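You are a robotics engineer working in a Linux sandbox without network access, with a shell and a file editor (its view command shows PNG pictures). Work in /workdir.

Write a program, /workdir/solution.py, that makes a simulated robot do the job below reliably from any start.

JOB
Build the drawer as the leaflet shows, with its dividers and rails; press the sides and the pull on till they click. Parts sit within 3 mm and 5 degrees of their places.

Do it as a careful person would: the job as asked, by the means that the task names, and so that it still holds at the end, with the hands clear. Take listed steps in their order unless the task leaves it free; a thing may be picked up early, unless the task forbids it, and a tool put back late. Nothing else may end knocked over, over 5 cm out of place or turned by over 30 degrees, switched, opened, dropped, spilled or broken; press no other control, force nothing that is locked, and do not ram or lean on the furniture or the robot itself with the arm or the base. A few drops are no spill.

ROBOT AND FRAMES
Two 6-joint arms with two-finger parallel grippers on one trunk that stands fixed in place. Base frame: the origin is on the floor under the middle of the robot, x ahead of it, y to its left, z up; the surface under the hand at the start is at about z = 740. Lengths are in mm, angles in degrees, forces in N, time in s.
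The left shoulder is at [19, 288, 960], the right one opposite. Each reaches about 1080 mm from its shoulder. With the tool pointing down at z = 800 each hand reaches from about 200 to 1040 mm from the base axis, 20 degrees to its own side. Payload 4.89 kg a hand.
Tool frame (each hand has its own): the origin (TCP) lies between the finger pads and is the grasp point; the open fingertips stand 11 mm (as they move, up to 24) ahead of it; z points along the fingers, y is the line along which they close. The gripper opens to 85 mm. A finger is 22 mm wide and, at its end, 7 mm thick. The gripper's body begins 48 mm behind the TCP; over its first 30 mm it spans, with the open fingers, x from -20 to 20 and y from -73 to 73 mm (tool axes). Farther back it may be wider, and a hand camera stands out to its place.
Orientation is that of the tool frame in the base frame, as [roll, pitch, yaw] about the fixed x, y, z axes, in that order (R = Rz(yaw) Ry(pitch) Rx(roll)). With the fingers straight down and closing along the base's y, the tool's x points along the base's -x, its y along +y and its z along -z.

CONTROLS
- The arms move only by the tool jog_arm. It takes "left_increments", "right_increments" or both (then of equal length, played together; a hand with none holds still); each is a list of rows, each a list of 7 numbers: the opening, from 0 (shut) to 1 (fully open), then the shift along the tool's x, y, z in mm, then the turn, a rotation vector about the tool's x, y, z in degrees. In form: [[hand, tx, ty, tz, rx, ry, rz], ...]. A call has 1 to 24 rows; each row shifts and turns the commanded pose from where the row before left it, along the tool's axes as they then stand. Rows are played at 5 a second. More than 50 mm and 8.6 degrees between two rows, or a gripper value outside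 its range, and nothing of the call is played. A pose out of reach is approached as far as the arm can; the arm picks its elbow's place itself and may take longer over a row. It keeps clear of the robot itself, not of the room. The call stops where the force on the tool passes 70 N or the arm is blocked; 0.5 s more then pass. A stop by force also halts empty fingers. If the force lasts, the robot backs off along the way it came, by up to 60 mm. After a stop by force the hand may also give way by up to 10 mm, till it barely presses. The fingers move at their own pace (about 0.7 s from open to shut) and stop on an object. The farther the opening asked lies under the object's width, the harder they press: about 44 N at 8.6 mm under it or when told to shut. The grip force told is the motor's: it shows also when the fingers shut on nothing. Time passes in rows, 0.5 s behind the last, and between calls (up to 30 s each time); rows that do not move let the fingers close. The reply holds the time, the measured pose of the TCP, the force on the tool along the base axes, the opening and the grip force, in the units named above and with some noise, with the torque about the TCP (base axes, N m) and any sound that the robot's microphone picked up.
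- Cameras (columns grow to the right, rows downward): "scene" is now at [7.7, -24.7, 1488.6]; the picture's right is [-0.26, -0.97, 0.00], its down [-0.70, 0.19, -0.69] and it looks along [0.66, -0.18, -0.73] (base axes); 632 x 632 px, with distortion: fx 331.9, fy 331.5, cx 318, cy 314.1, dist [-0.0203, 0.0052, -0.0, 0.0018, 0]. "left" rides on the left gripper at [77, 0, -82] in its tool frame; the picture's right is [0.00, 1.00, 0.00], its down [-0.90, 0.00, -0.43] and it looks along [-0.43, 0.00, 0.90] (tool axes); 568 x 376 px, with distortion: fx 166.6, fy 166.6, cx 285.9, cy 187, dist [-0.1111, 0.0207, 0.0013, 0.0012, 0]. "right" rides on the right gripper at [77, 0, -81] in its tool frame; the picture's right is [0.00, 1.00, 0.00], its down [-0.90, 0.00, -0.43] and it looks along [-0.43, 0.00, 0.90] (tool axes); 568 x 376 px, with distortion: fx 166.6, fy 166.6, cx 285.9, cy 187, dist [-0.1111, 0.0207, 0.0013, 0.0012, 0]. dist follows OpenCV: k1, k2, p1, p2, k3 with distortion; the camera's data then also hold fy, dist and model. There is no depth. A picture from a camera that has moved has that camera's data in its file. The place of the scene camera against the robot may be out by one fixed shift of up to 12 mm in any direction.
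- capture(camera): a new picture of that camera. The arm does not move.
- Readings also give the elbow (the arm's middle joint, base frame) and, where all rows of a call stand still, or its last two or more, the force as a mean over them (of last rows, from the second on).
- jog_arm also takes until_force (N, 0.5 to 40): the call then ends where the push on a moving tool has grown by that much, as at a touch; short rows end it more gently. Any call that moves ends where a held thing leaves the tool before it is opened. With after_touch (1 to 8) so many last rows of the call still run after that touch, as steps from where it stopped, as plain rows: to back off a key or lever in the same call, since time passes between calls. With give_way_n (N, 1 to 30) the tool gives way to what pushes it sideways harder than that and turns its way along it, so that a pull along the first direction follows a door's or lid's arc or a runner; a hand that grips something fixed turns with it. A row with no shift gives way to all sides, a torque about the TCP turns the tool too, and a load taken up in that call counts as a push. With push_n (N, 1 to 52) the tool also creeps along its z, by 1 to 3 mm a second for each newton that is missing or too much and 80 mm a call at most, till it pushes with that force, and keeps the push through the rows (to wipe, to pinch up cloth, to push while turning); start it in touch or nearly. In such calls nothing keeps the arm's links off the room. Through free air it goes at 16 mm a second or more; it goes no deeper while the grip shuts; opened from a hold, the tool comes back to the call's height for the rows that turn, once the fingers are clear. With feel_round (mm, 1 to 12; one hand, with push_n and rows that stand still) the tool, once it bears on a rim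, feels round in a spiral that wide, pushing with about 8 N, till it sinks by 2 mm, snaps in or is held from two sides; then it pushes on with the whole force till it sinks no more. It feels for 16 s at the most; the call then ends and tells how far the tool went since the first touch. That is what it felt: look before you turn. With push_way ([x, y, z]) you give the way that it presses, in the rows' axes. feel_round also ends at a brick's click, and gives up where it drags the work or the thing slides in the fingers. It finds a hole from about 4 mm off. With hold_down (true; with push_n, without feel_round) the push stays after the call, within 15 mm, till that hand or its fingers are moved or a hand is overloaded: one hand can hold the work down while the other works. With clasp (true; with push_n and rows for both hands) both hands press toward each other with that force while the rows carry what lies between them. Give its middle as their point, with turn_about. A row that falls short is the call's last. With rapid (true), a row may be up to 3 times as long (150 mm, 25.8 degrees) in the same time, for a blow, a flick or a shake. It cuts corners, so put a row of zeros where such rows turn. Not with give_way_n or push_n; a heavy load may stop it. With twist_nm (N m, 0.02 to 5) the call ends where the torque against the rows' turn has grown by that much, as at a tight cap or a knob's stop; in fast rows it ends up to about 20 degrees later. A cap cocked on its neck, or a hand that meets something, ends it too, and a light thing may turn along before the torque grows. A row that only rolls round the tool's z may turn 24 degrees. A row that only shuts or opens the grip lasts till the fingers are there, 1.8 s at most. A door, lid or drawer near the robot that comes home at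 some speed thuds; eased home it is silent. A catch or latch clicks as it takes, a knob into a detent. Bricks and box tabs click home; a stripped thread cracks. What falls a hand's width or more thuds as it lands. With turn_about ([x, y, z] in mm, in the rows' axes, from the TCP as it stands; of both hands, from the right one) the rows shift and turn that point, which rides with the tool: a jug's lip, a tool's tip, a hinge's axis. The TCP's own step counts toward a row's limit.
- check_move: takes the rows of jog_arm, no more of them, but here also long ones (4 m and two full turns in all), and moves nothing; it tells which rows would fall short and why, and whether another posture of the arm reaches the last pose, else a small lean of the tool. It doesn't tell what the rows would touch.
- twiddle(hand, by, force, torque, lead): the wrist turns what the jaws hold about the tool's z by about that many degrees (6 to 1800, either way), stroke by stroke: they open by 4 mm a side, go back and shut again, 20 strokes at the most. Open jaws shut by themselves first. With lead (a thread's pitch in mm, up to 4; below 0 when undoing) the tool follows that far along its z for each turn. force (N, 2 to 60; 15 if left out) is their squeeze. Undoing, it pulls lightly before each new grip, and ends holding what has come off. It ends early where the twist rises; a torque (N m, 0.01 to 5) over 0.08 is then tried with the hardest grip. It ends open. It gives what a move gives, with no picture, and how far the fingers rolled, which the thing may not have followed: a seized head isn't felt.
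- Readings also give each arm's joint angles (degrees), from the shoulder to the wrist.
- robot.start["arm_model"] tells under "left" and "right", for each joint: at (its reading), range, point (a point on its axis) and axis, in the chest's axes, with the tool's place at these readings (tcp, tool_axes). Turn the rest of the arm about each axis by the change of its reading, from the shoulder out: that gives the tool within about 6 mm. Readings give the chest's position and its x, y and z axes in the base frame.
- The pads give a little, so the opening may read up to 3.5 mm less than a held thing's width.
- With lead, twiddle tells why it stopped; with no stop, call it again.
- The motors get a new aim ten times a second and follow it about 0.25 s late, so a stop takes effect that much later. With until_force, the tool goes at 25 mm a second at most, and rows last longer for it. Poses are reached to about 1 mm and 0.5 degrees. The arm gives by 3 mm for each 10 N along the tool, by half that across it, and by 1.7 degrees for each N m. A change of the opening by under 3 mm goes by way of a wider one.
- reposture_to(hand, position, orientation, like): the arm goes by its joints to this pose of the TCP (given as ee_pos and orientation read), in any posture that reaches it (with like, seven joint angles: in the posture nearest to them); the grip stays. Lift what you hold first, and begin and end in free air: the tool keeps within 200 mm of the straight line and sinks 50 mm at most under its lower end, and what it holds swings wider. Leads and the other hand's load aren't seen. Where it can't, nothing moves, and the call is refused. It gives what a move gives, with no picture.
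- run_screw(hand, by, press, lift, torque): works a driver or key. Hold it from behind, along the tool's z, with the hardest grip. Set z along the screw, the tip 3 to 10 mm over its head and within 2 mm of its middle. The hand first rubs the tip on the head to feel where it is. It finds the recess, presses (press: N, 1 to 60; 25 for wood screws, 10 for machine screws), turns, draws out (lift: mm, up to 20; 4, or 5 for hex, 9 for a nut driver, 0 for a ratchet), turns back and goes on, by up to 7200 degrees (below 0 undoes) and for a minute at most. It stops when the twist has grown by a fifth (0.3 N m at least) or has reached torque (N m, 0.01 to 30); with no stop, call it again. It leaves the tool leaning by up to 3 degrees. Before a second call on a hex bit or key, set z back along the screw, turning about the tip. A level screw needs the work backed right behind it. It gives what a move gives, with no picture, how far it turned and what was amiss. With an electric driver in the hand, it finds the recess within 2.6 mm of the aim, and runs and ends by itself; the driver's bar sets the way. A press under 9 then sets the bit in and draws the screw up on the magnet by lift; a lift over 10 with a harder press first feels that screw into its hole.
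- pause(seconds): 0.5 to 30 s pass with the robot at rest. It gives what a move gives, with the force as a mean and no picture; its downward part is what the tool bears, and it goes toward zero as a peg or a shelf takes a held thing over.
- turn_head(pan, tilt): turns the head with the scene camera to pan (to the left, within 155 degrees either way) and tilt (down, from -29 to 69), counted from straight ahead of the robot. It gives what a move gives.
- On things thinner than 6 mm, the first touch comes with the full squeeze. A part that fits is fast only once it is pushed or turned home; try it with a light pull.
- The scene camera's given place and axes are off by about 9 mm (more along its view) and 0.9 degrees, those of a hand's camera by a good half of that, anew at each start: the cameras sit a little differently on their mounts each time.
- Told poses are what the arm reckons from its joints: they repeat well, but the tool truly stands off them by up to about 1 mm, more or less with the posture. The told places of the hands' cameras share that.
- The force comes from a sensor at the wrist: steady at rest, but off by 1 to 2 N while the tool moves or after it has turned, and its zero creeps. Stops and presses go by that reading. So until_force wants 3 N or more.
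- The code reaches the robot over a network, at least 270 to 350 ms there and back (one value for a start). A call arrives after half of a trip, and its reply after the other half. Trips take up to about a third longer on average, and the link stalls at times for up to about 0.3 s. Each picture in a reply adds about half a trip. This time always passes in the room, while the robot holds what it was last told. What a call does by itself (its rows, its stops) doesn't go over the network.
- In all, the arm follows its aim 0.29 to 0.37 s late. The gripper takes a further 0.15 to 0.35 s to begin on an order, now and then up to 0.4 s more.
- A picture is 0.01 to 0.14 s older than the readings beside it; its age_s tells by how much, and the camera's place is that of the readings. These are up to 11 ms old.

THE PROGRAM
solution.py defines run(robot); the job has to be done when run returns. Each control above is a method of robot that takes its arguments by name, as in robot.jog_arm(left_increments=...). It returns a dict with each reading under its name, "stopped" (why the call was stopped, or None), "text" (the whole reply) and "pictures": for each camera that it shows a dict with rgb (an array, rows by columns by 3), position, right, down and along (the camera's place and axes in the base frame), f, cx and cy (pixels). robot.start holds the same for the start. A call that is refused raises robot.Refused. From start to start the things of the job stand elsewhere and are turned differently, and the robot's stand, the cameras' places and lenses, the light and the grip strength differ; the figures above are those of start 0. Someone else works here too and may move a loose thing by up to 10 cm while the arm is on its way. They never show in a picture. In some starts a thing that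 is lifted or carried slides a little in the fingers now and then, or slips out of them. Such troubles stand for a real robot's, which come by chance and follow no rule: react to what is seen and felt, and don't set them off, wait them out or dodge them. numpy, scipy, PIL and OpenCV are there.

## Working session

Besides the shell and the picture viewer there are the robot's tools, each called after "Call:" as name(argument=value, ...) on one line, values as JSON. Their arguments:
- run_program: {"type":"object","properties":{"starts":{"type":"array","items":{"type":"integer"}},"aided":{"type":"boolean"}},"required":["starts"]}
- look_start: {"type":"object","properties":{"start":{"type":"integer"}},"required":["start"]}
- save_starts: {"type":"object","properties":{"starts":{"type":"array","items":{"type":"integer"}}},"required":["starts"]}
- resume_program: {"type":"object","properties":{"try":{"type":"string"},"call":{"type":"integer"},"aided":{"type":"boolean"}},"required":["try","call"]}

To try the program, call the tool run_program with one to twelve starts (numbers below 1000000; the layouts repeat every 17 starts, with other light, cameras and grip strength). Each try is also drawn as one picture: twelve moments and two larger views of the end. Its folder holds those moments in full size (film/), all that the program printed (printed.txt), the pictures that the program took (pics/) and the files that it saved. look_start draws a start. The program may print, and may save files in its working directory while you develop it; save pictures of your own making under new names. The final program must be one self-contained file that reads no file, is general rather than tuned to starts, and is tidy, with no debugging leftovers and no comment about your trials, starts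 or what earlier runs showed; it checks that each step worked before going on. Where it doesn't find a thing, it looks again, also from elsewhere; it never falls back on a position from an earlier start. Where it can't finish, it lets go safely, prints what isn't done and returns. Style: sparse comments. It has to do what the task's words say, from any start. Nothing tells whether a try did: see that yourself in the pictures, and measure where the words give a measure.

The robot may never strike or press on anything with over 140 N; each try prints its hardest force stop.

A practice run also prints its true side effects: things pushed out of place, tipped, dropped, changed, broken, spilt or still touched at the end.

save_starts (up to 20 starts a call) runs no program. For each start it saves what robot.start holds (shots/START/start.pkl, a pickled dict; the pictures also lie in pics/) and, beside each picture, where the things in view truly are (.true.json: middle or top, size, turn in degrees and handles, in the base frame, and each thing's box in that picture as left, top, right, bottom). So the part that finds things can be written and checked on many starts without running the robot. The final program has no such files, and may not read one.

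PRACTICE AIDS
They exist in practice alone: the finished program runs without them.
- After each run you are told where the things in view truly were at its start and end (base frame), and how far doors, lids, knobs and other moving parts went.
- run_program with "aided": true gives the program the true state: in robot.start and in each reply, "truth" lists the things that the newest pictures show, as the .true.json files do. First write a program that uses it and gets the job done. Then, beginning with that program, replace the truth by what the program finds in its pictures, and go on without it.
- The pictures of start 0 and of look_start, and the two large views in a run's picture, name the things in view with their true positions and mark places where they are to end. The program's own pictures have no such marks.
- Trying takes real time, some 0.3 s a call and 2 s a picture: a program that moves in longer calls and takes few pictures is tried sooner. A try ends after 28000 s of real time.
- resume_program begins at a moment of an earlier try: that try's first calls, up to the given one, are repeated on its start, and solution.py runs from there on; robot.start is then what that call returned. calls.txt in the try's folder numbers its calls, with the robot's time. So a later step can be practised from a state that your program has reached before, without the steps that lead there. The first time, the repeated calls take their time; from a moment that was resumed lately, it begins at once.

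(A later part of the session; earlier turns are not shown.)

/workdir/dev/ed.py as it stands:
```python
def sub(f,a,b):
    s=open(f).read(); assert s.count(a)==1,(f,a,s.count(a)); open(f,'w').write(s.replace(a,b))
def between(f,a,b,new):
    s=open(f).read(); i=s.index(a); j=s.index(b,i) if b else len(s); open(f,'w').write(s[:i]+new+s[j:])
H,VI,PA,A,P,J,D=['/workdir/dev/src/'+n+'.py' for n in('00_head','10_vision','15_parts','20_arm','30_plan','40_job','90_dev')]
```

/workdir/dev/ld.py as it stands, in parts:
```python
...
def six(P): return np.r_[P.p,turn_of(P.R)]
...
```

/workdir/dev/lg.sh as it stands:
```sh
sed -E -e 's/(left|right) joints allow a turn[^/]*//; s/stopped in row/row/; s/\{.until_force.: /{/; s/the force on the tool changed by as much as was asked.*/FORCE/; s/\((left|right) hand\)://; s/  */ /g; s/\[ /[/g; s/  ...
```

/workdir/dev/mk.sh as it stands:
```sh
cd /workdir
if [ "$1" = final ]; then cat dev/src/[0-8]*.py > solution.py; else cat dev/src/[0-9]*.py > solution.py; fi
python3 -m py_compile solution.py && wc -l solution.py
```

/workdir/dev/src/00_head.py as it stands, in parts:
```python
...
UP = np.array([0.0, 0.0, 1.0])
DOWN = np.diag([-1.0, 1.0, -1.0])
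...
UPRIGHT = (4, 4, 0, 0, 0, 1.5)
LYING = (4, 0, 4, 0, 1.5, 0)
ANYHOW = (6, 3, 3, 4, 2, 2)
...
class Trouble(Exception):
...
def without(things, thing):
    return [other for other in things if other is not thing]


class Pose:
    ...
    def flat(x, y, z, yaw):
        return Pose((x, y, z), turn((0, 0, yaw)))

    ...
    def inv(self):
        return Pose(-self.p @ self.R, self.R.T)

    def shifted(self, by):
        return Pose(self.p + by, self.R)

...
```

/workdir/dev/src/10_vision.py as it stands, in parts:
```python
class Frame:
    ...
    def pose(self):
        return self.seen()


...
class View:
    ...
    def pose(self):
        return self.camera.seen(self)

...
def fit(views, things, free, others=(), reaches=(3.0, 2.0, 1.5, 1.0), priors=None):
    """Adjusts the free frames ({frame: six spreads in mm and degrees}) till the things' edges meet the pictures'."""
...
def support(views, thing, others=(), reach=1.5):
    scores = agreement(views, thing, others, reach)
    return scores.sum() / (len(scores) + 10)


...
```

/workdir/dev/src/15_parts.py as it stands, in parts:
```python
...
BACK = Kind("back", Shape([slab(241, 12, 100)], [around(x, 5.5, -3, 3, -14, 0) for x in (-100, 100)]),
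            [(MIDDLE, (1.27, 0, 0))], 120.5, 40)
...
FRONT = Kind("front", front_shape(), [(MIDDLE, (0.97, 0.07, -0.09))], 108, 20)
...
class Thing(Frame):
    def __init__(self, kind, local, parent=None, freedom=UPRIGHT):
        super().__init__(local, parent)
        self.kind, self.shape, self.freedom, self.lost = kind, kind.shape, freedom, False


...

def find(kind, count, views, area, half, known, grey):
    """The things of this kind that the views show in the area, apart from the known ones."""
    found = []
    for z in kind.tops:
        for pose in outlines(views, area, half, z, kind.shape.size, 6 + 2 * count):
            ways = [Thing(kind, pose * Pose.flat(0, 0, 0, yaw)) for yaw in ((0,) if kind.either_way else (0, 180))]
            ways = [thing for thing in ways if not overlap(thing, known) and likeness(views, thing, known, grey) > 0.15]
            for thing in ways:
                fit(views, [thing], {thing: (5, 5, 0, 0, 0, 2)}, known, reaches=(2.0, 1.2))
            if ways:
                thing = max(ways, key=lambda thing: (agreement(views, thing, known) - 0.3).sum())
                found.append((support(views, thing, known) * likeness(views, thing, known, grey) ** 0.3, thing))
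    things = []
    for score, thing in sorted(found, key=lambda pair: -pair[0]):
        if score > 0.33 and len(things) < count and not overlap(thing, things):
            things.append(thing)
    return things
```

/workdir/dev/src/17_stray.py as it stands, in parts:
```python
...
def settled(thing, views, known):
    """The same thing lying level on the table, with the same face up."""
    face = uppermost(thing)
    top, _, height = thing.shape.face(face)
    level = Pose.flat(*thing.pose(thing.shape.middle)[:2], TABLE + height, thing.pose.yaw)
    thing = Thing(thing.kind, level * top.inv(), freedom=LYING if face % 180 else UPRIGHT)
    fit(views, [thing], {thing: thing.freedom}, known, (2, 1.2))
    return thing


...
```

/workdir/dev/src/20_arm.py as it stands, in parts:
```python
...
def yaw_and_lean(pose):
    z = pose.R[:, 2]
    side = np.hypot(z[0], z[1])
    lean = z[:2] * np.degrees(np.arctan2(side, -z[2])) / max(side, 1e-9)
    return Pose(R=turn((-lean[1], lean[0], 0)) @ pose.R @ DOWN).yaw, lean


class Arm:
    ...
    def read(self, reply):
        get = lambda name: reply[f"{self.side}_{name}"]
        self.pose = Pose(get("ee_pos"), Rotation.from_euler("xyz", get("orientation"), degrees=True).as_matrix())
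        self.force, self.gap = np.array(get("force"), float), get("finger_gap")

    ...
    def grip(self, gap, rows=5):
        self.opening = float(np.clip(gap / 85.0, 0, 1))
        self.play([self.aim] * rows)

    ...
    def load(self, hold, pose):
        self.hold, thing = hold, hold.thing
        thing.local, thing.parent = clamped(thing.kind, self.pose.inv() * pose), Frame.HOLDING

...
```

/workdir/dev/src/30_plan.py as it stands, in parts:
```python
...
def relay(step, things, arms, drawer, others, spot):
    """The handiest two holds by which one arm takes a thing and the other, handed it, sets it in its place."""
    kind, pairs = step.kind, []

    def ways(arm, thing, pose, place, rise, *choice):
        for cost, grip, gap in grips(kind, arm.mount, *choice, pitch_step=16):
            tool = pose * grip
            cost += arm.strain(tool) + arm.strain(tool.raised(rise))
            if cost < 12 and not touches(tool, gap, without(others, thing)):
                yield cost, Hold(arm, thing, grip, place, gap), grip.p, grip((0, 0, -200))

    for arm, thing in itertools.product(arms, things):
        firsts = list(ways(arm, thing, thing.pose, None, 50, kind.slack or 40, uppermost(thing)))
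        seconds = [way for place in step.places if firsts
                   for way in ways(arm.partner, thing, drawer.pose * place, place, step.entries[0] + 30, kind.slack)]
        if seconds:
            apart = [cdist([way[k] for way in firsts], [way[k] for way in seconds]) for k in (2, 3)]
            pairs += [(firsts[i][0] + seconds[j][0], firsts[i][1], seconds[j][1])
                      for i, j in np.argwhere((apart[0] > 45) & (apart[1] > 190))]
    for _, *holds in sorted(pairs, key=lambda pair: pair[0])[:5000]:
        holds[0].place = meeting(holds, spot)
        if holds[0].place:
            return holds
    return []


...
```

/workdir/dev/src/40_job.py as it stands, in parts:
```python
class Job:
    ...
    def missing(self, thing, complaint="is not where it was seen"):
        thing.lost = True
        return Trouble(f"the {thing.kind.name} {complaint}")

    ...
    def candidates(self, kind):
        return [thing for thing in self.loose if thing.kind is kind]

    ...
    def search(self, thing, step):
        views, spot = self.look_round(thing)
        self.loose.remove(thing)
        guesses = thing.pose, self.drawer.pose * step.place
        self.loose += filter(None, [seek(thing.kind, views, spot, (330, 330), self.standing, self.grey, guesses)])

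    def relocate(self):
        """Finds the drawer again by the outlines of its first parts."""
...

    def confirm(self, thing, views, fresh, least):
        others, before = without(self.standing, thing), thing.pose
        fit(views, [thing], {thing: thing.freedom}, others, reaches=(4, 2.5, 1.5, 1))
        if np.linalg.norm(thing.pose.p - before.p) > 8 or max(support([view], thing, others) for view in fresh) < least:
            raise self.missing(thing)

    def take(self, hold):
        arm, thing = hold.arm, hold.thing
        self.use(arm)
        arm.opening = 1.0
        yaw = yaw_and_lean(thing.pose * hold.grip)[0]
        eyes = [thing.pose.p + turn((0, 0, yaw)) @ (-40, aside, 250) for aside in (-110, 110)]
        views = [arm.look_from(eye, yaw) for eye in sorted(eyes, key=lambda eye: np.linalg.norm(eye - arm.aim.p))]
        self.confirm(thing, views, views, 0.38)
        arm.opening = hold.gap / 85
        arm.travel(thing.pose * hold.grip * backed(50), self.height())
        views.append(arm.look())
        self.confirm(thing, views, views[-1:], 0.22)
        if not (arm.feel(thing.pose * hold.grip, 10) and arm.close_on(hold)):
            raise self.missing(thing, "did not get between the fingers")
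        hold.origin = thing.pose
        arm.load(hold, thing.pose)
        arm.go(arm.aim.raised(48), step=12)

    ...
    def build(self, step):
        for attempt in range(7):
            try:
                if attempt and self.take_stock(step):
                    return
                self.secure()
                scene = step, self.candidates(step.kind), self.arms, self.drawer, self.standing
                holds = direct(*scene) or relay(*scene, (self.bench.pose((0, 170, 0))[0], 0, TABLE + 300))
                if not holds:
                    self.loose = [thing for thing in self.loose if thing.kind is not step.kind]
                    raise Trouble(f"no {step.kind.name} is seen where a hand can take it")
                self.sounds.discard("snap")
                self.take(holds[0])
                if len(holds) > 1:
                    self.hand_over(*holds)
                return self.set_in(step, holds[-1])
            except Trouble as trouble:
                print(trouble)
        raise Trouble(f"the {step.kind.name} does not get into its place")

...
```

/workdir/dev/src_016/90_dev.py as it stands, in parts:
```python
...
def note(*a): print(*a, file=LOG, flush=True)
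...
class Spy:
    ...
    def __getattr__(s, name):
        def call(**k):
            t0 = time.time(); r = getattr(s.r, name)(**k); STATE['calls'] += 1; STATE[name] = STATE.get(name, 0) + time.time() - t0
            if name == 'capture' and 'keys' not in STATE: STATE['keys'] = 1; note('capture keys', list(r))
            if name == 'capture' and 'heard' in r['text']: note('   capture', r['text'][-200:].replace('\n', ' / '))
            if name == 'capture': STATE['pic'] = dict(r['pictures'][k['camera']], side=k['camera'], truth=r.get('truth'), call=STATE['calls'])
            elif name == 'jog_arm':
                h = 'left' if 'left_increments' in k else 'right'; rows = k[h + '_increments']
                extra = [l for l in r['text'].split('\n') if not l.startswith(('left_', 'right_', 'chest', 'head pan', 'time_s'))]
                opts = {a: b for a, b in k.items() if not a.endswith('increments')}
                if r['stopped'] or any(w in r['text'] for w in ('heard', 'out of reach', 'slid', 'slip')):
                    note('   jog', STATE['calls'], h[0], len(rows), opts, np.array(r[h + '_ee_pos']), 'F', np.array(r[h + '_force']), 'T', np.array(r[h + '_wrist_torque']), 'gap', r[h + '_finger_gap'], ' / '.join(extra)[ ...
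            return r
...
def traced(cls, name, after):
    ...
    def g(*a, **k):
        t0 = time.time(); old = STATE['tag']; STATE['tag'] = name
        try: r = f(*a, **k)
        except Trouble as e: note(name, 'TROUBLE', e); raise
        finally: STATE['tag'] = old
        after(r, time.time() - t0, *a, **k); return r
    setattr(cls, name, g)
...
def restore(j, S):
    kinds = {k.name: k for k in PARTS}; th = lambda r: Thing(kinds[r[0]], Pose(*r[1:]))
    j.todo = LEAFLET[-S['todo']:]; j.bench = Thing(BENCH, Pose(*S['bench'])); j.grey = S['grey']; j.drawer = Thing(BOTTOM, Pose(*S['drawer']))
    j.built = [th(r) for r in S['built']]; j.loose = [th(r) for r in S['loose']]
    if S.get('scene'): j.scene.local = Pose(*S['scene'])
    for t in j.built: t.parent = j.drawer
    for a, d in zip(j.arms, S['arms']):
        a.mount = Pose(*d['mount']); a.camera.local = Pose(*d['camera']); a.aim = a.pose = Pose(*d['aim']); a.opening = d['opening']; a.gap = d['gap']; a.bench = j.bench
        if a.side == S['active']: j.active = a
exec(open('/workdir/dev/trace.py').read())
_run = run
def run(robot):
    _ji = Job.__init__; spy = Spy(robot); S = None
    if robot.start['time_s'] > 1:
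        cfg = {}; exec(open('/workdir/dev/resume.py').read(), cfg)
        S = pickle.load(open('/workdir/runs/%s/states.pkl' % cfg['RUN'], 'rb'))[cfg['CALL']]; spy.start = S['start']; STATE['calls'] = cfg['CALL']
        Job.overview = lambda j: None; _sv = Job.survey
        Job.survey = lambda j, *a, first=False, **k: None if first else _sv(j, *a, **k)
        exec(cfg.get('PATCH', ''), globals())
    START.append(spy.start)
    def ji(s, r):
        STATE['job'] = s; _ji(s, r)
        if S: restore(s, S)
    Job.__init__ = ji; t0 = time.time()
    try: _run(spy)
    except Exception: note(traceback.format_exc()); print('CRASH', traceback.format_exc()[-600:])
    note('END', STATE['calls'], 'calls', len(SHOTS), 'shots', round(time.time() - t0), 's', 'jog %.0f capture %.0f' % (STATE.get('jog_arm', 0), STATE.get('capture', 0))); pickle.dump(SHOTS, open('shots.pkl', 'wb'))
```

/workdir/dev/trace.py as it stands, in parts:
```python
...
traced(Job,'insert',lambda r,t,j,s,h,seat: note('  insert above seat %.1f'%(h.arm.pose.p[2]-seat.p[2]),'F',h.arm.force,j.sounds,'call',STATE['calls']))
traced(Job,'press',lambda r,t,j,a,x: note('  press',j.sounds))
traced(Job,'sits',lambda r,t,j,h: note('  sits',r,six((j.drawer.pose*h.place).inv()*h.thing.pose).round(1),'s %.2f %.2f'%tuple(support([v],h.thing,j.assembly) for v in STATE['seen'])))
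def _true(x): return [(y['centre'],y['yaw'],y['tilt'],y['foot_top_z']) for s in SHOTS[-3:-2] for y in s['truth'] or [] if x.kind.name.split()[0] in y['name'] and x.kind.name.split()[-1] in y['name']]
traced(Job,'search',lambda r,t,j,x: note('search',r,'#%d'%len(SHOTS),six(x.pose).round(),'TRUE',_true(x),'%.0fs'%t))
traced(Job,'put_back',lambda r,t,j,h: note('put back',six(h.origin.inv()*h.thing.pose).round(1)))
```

```bash
cd /workdir; python3 - <<'E'
exec(open('/workdir/dev/ed.py').read())
sub(P,"pairs += [(firsts[i][0] + seconds[j][0], firsts","pairs += [(firsts[i][0] + 2 * seconds[j][0], firsts")
sub(D,"""        Job.overview = lambda j: None; _sv = Job.survey
        Job.survey = lambda j, *a, first=False, **k: None if first else _sv(j, *a, **k)
""","""        Job.prepare = lambda j: None
""")
sub(D,"    for t in j.built: t.parent = j.drawer\n","    for t in j.built: t.parent = j.drawer\n    j.racked = [th(r) for r in S['first'] if not kinds[r[0]].flat]\n")
sub(D,"        S = pickle.load(open('/workdir/runs/%s/states.pkl' % cfg['RUN'], 'rb'))[cfg['CALL']];","        AS = pickle.load(open('/workdir/runs/%s/states.pkl' % cfg['RUN'], 'rb')); S = dict(AS[cfg['CALL']], first=AS[min(AS)]['loose']);")
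sub(D,"""    except Exception: note(traceback.format_exc()); print('CRASH', traceback.format_exc()[-600:])
""","""    except BaseException: note(traceback.format_exc()); print('CRASH', traceback.format_exc()[-600:])
""")
sub(D,"        except Trouble as e: note(name, 'TROUBLE', e); raise\n","        except Trouble as e: note(name, 'TROUBLE', e); raise\n        except Exception: note(traceback.format_exc()); raise\n")
T='/workdir/dev/trace.py'
sub(T,"def _true(x)","def _true(x)")
between(T,"traced(Job,'search'",None,'''traced(Job,'search',lambda r,t,j,x,s: note('search','#%d'%len(SHOTS),[(six(y.pose).round(),y.pose(y.shape.middle).round(1),y.freedom) for y in j.candidates(x.kind)],'TRUE',_true(x),'%.0fs'%t))
traced(Job,'put_back',lambda r,t,j,h: note('put back',h.origin and six(h.origin.inv()*h.thing.pose).round(1),xyw(h.thing.pose)))
traced(Job,'relocate',lambda r,t,j: note('relocate','#%d'%len(SHOTS),xyw(j.drawer.pose),'%.0fs'%t))
traced(Job,'hand_over',lambda r,t,j,a,b: note('hand over',a.arm.side,'to',b.arm.side,b.grip.p,yaw_and_lean(b.grip),'held',six(Pose(R=DOWN)*b.thing.local),'F',b.arm.force,'call',STATE['calls'],'%.0fs'%t))
def _loc(r,t,j,x,o,s,others):
    if not others: note('  locate #%d'%o.n,six(x.local).round(1),'s %.2f %.2f'%(support([o],x),support([s],x)),'F',j.arms[0].force,j.arms[1].force)
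traced(Job,'locate',_loc)
for _n in ('work','build','take_stock','let_go','prepare'): traced(Job,_n,lambda *a: None)
''')
sub(T,"traced(Job,'press',lambda r,t,j,a,x: note('  press',j.sounds))","traced(Job,'press',lambda r,t,j,x: note('  press',x.kind.name,j.active.side,r,j.sounds))")
sub(D,"print('CRASH'","print('CRASH'")
E
sh dev/mk.sh; python3 dev/t4.py 2
```

```text
1540 solution.py
2 r0/0 r0/0 r-30/16*>l10/-32 r-20/0 l-20/0 r-20/0 l-20/0 r-10/0 r-10/0 l20/-8 r0/0 6
```

Call:
run_program(starts=[2], aided=true)

```text
start 2: the program ran to its end; ended at 1552 s after 641 calls; force stops 0; side effects: none; picture: runs/019_start2/film.png
truly, at the start (base frame, mm): drawer bottom middle [678.0, -168.0, 754.0], turned -178.0 degrees; drawer back middle [713.0, -550.0, 799.0], turned -17.0 degrees; drawer front middle [695.0, -610.0, 816.0], turned -17.0 degrees; cross divider middle [702.0, 75.0, 779.0], turned 7.0 degrees; long divider middle [691.0, 166.0, 779.0], turned 7.0 degrees; cross divider middle [697.0, 120.0, 779.0], turned 7.0 degrees; long divider middle [685.0, 212.0, 779.0], turned 7.0 degrees; gallery rail middle [900.0, 18.0, 749.0], turned 9.0 degrees; gallery rail middle [958.0, -332.0, 749.0], turned 2.0 degrees; left drawer side middle [709.0, 22.0, 786.0], turned -83.0 degrees; right drawer side middle [685.0, -341.0, 777.0], turned -94.0 degrees; edge pull middle [897.0, -216.0, 749.0], turned -98.0 degrees; board rack middle [697.0, 118.0, 753.0], turned -83.0 degrees; board rack middle [712.0, -554.0, 753.0], turned -107.0 degrees
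truly, at the end (base frame, mm): drawer bottom middle [677.0, -164.0, 754.0], turned -178.0 degrees; drawer back middle [680.0, -277.0, 806.0], turned -178.0 degrees; drawer front middle [674.0, -37.0, 808.0], turned -178.0 degrees; cross divider middle [679.0, -197.0, 786.0], turned 2.0 degrees; long divider middle [717.0, -154.0, 786.0], turned 92.0 degrees; cross divider middle [676.0, -113.0, 786.0], turned 2.0 degrees; long divider middle [637.0, -157.0, 786.0], turned -88.0 degrees; gallery rail middle [577.0, -161.0, 851.0], turned 1.0 degrees; gallery rail middle [777.0, -155.0, 851.0], turned 2.0 degrees; left drawer side middle [802.0, -160.0, 794.0], turned -178.0 degrees; right drawer side middle [552.0, -168.0, 794.0], turned -178.0 degrees; edge pull middle [673.0, -18.0, 868.0], turned -178.0 degrees
the right side slipped out of the fingers
the cross divider slipped out of the fingers
the cross divider slipped out of the fingers
the cross divider is not where it was seen
the long divider is not where it was seen
no long divider is seen where a hand can take it
the long divider slipped out of the fingers
The drawer is built.
```

```bash
cd /workdir; sh dev/lg.sh 019_start2 260 | grep -v "^ line\|^ insert\|FORCE$\|^set\|^capture" | sed 's/array//g'
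```

```text
overview bench [826.5 -204.7 740. 89.4] bottom [667. -158.1 756. -177.6] 9s
calib left [0.06 -4.27 -1.16 0.41 -0.04 -0.24] [677.8 -168.7 756. -178.1] [0.76 0.73 0.74 0.74 0.73 0.69] 28s
calib right [3.08 -4.1 3.01 0.1 -0.33 0.22] [677.6 -167.3 756. -178.3] [0.73 0.72 0.68 0.67 0.68 0.71] 29s
survey front [692 -617 883 -17]; back [712 -550 849 -17]; left side [708 24 824 8]; right side [684 -344 815 -4]; cross divider [702 74 809 -173]; cross divider [696 119 809 -172]; long divider [690 165 809 -172]; long divider [684 210 809 -172]; pull [896 -21
STEP left side call 46
 there #22 [708.3 25.8 824. 7.3] [0.55 0.52] like 0.82
 there #23 [707.8 27. 824. 7.1] [0.48 0.44 0.59] like 0.85
take left side None right grip [0. 0. -8.] (0.0, ([0., 0.])) gap 34.0 14.1 held [0.38 0. 8.7 0. -0.3 0.] F [-0.6 0.7 -3.3] call 55 40s
 sits True [0. 0.9 -0.7 0.1 -0.2 -0.1] s 0.62 0.58
STEP right side call 79
 there #36 [684.5 -343.2 815. -3.4] [0.49 0.53] like 0.78
 there #37 [684.3 -342.6 815. -3.5] [0.45 0.47 0.59] like 0.83
take right side None right grip [0. 0. -8.] (0.0, ([0., 0.])) gap 34.0 14.1 held [-0.06 0. 8.6 0. 0.1 0.] F [0. 0. -2.9] call 88 20s
 jog 89 r 17 {} [650.5 -273.7 998.1] F [2.2 0.6 -1.] T [-0.13 0.26 0.01] gap 0.0 / heard: thud / row 11 the held thing left the tool; the commanded pose is now the measured one
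search #43 [(([680., -332., 815., -0., 0., -9.]), ([680. , -332.4, 777.5]), (4, 4, 0, 0, 0, 1.5))] TRUE [([682.0, -330.0, 777.0], -99.0, 0, [740.0, 815.0])] 38s
 there #44 [680.7 -332.7 815. -9.4] [0.49 0.56] like 0.80
 there #45 [680.8 -332.2 815. -9.3] [0.46 0.55 0.55] like 0.84
take right side None right grip [0. 0. -8.] (0.0, ([0., 0.])) gap 34.0 14.1 held [0.27 0. 8.4 0. -0.3 0.] F [-0.7 -1.2 -3.5] call 110 28s
 sits True [0. 0.5 -1.7 -0.2 0.1 -0.1] s 0.66 0.72
STEP back call 134
 there #58 [713.5 -550.5 849. -16.9] [0.69 0.67] like 0.85
 there #59 [713.5 -550. 849. -17.1] [0.68 0.63 0.48] like 0.86
take back None right grip [-43.31 0. -2.46] (0.0, ([16., 0.])) gap 28.0 12.0 held [42.35 0. -8.45 0. 15.8 0.] F [0. 0. -2.4] call 143 17s
 locate #60 [-41.5 0.7 6.8 0.8 -165.6 -0.1] s 0.57 0.58 F [0.7 -4.9 -3.8] [-4.6 0.2 -1.]
 locate #62 [-41.4 0.5 7.1 1. -165.4 -0.1] s 0.56 0.52 F [1.2 -5.1 -3.7] [-4.4 -0.3 -1.1]
hand over right to left [43.31 0. -8.46] (180.0, ([-16., 0.])) held [45.6 0. -3.57 25.56 0. 178.18] F [0.5 -0.4 0.4] call 155 31s
 sits True [-0.6 -0. 0.3 -0. -0.2 0.] s 0.71 0.62
STEP cross divider call 179
 there #76 [701.4 75.6 809. -172.8] [0.61 0.61] like 0.97
 there #77 [701.1 76.2 809. -172.9] [0.57 0.55 0.56] like 0.98
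 jog 189 r 5 {} [680.6 73.2 849.] F [0.7 0.1 0.] T [-0.02 0.1 0.] gap 0.0 / row 5 the held thing left the tool; the commanded pose is now the measured one
take TROUBLE the cross divider slipped out of the fingers
search #83 [(([696., 119., 809., -0., 0., -173.]), ([695.8, 119.4, 779.]), (4, 4, 0, 0, 0, 1.5)), (([700., 73., 809., -0., -0., -173.]), ([699.7, 73.4, 779.]), (4, 4, 0, 0, 0, 1.5))] TRUE [([700.0, 74.0, 779.0], 7.0, 0, [749.0, 809.0]), ([697.0,
 there #84 [699.1 74.8 809. -173.2] [0.61 0.62] like 0.98
 there #85 [698.9 75.1 809. -173.3] [0.58 0.6 0.28] like 0.98
take TROUBLE the cross divider slipped out of the fingers
 jog 213 l 2 {} [369.5 418.3 1069.8] F [-0.3 -1.4 -0.5] T [0.16 -0.04 -0.02] gap 85.2 / row 1 the held thing left the tool; the commanded pose is now the measured one
search #91 [(([696., 119., 809., -0., 0., -173.]), ([695.8, 119.4, 779.]), (4, 4, 0, 0, 0, 1.5)), (([697., 80., 809., -0., -0., -173.]), ([697.3, 79.9, 779.]), (4, 4, 0, 0, 0, 1.5))] TRUE [([699.0, 77.0, 779.0], 7.0, 8, [749.0, 809.0]), ([697.0,
 there #92 [696.6 81.9 809. -172.7] [0.43 0.41] like 0.94
 there #93 [696.3 82.9 809. -172.8] [0.39 0.38 0.62] like 0.93
take cross divider None right grip [20. 0. -8.] (180.0, ([0., 0.])) gap 28.0 8.1 held [19.54 0. 7.66 0.16 0. 180.] F [0.5 -1.1 -1.4] call 236 35s
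 sits True [-0. -0.6 0.4 0.2 0.2 -0.1] s 0.69 0.62
STEP cross divider call 260
confirm TROUBLE the cross divider is not where it was seen
take TROUBLE the cross divider is not where it was seen
search #112 [(([693., 133., 808., 1., -12., -173.]), ([693.7, 129.3, 778.7]), (6, 3, 3, 4, 2, 2))] TRUE [([679.0, -198.0, 786.0], 2.0, 0, [756.0, 816.0]), ([694.0, 130.0, 779.0], 7.0, 8, [749.0, 809.0])] 34s
 there #113 [693.4 133.6 808.5 -172.8] [0.67 0.66] like 0.99
 there #114 [693.4 133.7 808.4 -172.9] [0.66 0.66 0.68] like 0.94
take cross divider None left grip [20. 0. 3.] (180.0, ([0., 0.])) gap 21.0 8.1 held [19.15 0. -3.17 0.3 -0. -180.] F [-0.1 -0.3 -1.4] call 286 28s
 sits True [0. 0. -0.2 -0.1 0.4 -0.] s 0.72 0.62
STEP long divider call 310
confirm TROUBLE the long divider is not where it was seen
take TROUBLE the long divider is not where it was seen
search #133 [(([684., 211., 809., -0., 0., -172.]), ([684. , 210.5, 779.]), (4, 4, 0, 0, 0, 1.5)), (([683., 224., 809., -0., -0., -173.]), ([683.3, 224.1, 779.]), (4, 4, 0, 0, 0, 1.5))] TRUE [([690.0, 176.0, 779.0], 7.0, 8, [749.0, 809.0]), ([68
survey front [692 -617 883 -17]; long divider [683 224 809 -173]; long divider [689 178 809 -173]; pull [896 -216 759 -97]; rail [898 17 758 99]; rail [957 -332 758 93] 73s
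 there #142 [687.9 180.4 809. -172.9] [0.44 0.38] like 0.69
 there #143 [688. 181.2 809. -173.2] [0.37 0.39 0.58] like 0.68
take long divider None right grip [20. 0. -8.] (180.0, ([0., 0.])) gap 28.0 8.1 held [21.46 0. 7.4 0. -0. -180.] F [0.1 -0.8 -0.8] call 356 31s
 sits True [0.2 0.4 0.3 0.3 0.1 0.1] s 0.58 0.67
STEP long divider call 390
 there #160 [683.8 225.7 809. -173.1] [0.7 0.63] like 0.91
 there #161 [683.8 225.9 809. -173.2] [0.7 0.62 0.75] like 0.99
take long divider None left grip [20. 0. -8.] (180.0, ([0., 0.])) gap 28.0 8.1 held [19.04 0. 7.93 0.31 0. 180.] F [0.3 0.2 -1.3] call 400 26s
 jog 401 l 18 {} [667.7 160.7 983.2] F [0.6 -1.7 -1.1] T [0.22 0.04 0.04] gap 0.0 / row 8 the held thing left the tool; the commanded pose is now the measured one
search #167 [(([527., 245., 744., 54., -104., -87.]), ([551.5, 228.2, 748.8]), (6, 3, 3, 4, 2, 2))] TRUE [([718.0, -155.0, 786.0], 92.0, 0, [756.0, 816.0]), ([552.0, 229.0, 749.0], 55.0, 100, [740.0, 759.0])] 50s
 there #168 [527.6 245.5 743.5 -125.4] [0.68 0.74] like 0.81
 there #169 [527.4 245.7 743.3 -125.4] [0.68 0.72 0.79] like 0.73
take long divider None left grip [40. 17.28 -30.] (180.0, ([0., -90.])) gap 80.0 60.0 held [39.32 30. -18.08 -0.35 -127.13 -127.11] F [-0.2 0.1 -1.6] call 422 44s
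 locate #170 [-40.3 30.1 16.2 -92.4 0.5 -0.4] s 0.61 0.76 F [-0.5 -9.3 -6.4] [3.6 2. -4.7]
 locate #172 [-41.2 30.1 16. -93.3 0.4 -0.4] s 0.60 0.57 F [0.2 -9.2 -6.6] [3.7 1.8 -5.2]
hand over left to right [-10. 0. -8.] (0.0, ([0., 0.])) held [12.35 0. 8.54 0. -0.01 0.] F [0.1 0.3 -0.3] call 436 47s
 sits True [-0.2 0.4 -0.4 0. 0.1 0.2] s 0.70 0.69
STEP front call 470
 there #190 [693.1 -617.1 883. -16.9] [0.49 0.66] like 0.90
 there #191 [692.9 -616.9 883. -16.8] [0.48 0.66 0.53] like 0.62
take front None right grip [-10. 0. -8.] (0.0, ([0., 0.])) gap 38.0 18.0 held [10.44 0. 8.83 0. -0.2 0.] F [1.2 -0.3 -5.7] call 479 28s
 sits True [-0.3 0. -1.2 0.6 0. -0.1] s 0.64 0.78
STEP rail call 527
 there #214 [956.3 -330.7 758. 92.4] [0.67 0.69] like 0.43
 there #215 [956.1 -330.6 758. 92.4] [0.67 0.66 0.67] like 0.42
take rail None right grip [-10. 0. 9.] (0.0, ([0., 0.])) gap 30.0 9.9 held [10.58 0. -10.22 0. 0.1 0.] F [0.1 -0.4 -0.1] call 536 19s
 sits True [0. -0.4 -0.4 -0.2 -0. 0.] s 0.60 0.63
STEP rail call 565
 there #230 [898.9 16.7 758. 98.7] [0.7 0.71] like 0.66
 there #231 [899. 16.7 758. 98.7] [0.7 0.71 0.64] like 0.67
take rail None left grip [21.67 0. 10.3] (180.0, ([-8., 0.])) gap 30.0 9.9 held [20.23 0. -13.43 12.09 0. 179.59] F [0. 0. -0.6] call 575 17s
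 sits True [0.2 0.3 -0.4 -0.1 0.2 -0.3] s 0.69 0.55
STEP pull call 604
 there #246 [895.5 -216.6 759. -97.9] [0.68 0.5] like 0.87
 there #247 [895.2 -216.8 759. -97.8] [0.65 0.49 0.42] like 0.65
take pull None right grip [0. 0. 6.13] (180.0, ([0., 0.])) gap 66.0 46.5 held [1.08 -0.03 -6.81 0.94 -0.31 180.] F [-0.4 0.8 -0.6] call 614 22s
 sits True [-0.2 0.2 0.7 0.1 -0.1 -0.1] s 0.49 0.71
END 641 calls 259 shots 2295 s jog 1399 capture 377
```

View /workdir/runs/019_start2/film.png

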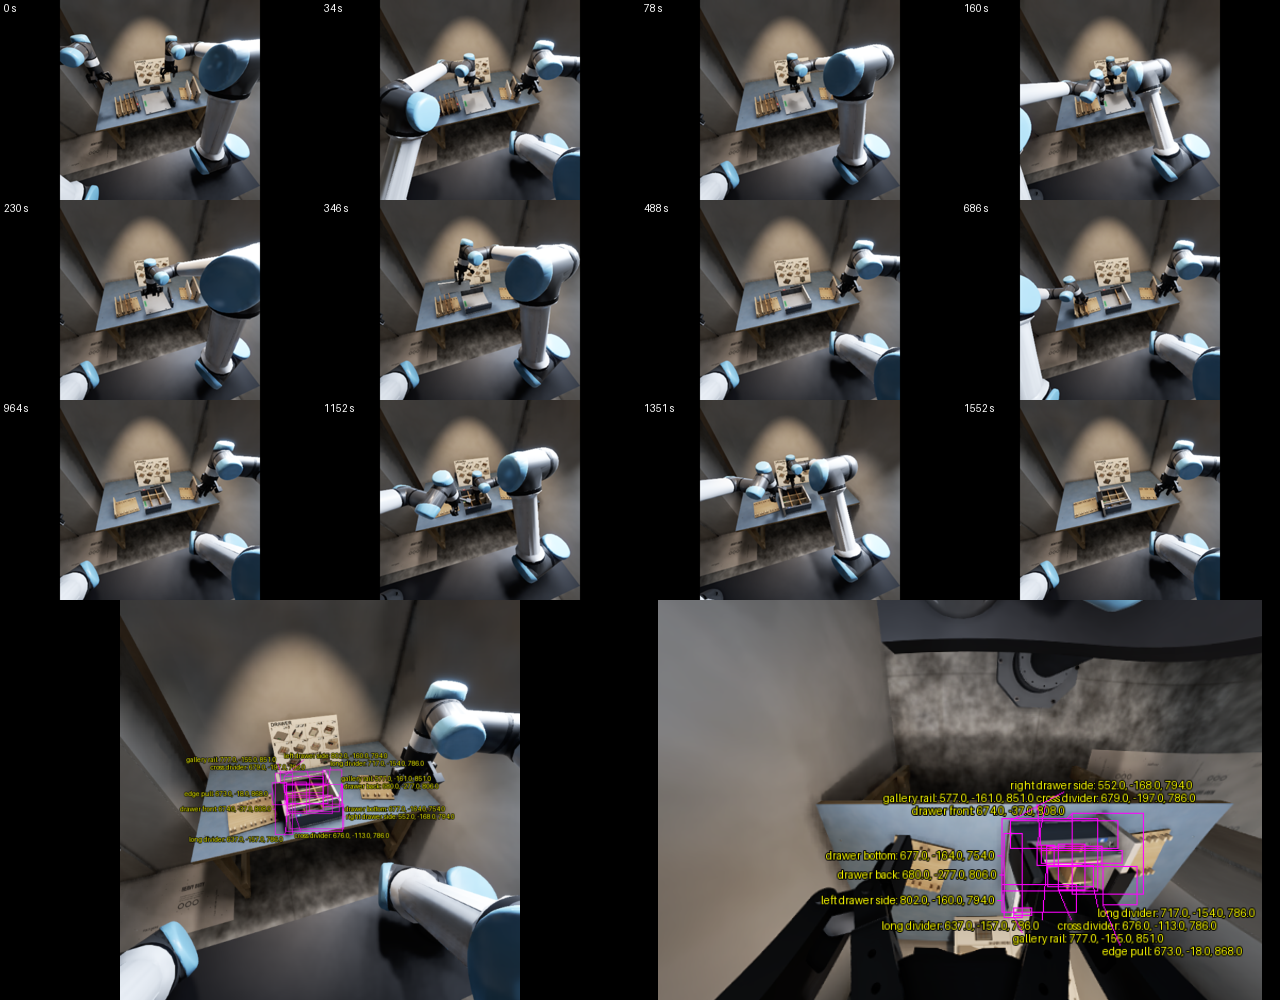

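```bash
cd /workdir; python3 - <<'E'
exec(open('/workdir/dev/ed.py').read())
S='/workdir/dev/src/17_stray.py'
sub(H,"LYING = (4","STANDING = (4, 4, 0, 3, 0, 1.5)\nLYING = (4")
sub(PA,"parent=None, freedom=UPRIGHT):","parent=None, freedom=None):")
sub(PA,"""        self.kind, self.shape, self.freedom, self.lost = kind, kind.shape, freedom, False
""","""        self.kind, self.shape, self.lost = kind, kind.shape, False
        self.freedom = freedom or (UPRIGHT if kind.flat else STANDING)
""")
sub(S,"freedom=LYING if face % 180 else UPRIGHT)","freedom=LYING if face % 180 else None)")
sub(PA,"def find(kind,",'''def refit(thing, views, others, shifts=(0, 6, -6, 12, -12)):
    """Fits a loose thing anew, starting from these shifts across it."""
    before, fits = thing.local, []
    for shift in shifts:
        thing.local = before.shifted(shift * np.cross(UP, before.R[:, 0]))
        fit(views, [thing], {thing: thing.freedom}, others, reaches=(4, 2.5, 1.5, 1))
        fits.append((support(views, thing, others) - 0.004 * abs(shift), thing.local))
    thing.local = max(fits, key=lambda pair: pair[0])[1]


def find(kind,''')
between(J,"    def confirm(","    def take(",'''    def confirm(self, thing, views, fresh, least, *shifts):
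        others, before = without(self.standing, thing), thing.pose
        refit(thing, views, others, *shifts)
        if np.linalg.norm(thing.pose.p - before.p) > 18 or max(support([view], thing, others) for view in fresh) < least:
            thing.local = before
            raise self.missing(thing)

''')
sub(J,"self.confirm(thing, views, views[-1:], 0.22)","self.confirm(thing, views, views[-1:], 0.22, (0,))")
sub(J,"""        self.loose.remove(thing)
        guesses""","""        self.loose.remove(thing)
        for other in self.loose:
            if np.linalg.norm(other.pose.p - spot.p) < 220:
                refit(other, views, without(self.standing, other))
        guesses""")
sub(J,"for attempt in range(7):","for attempt in range(10):")
sub(D,"_run = run\n","if os.path.exists('/workdir/dev/patch.py'): exec(open('/workdir/dev/patch.py').read())\n_run = run\n")
sub(D,"            t0 = time.time(); r = getattr(s.r, name)(**k);","            if name == 'jog_arm' and STATE.get('hook'): k = STATE['hook'](k)\n            t0 = time.time(); r = getattr(s.r, name)(**k);")
E
cat > dev/chaos.py <<'E'
CH={'rng':None,'mode':None}
_b2=Job.build
def _chaos_build(j,step):
    if CH['rng'] is None: CH['rng']=np.random.default_rng(int(abs(START[0]['left_ee_pos'][0]*1000+START[0]['right_ee_pos'][1]*10)))
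    r=CH['rng']; m=r.choice(['drop','back','shift','none'],p=PROB)
    if m=='drop' and step.kind in (BACK,FRONT): m='back'
    CH['mode']=m; note('CHAOS',m)
    if m=='shift':
        a=r.uniform(0,6.28); j.drawer.local=j.drawer.local.shifted((70*np.cos(a),70*np.sin(a),0))*Pose.flat(0,0,0,r.uniform(-15,15))
    return _b2(j,step)
Job.build=_chaos_build
_ld=Arm.load
def _load(a,hold,pose):
    _ld(a,hold,pose)
    if CH['mode']=='drop':
        CH['mode']=None; st={'n':int(CH['rng'].integers(3,13))}; note('CHAOS row',st['n'])
        def hook(k):
            key=a.side+'_increments'
            if key not in k: return k
            rows=[list(r) for r in k[key]]
            for r in rows:
                st['n']-=1
                if -3<st['n']<=0: r[0]=min((hold.width+14)/85,1.0)
            if st['n']<=-3: STATE['hook']=None
            return dict(k,**{key:rows})
        STATE['hook']=hook
Arm.load=_load
_in=Job.insert
def _insert(j,step,hold,seat):
    if CH['mode']=='back': CH['mode']=None; raise Trouble('CHAOS put back')
    return _in(j,step,hold,seat)
Job.insert=_insert
E
(echo "PROB=[.55,.25,.15,.05]"; cat dev/chaos.py) > dev/patch.py; sh dev/mk.sh
```

```text
1558 solution.py
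```

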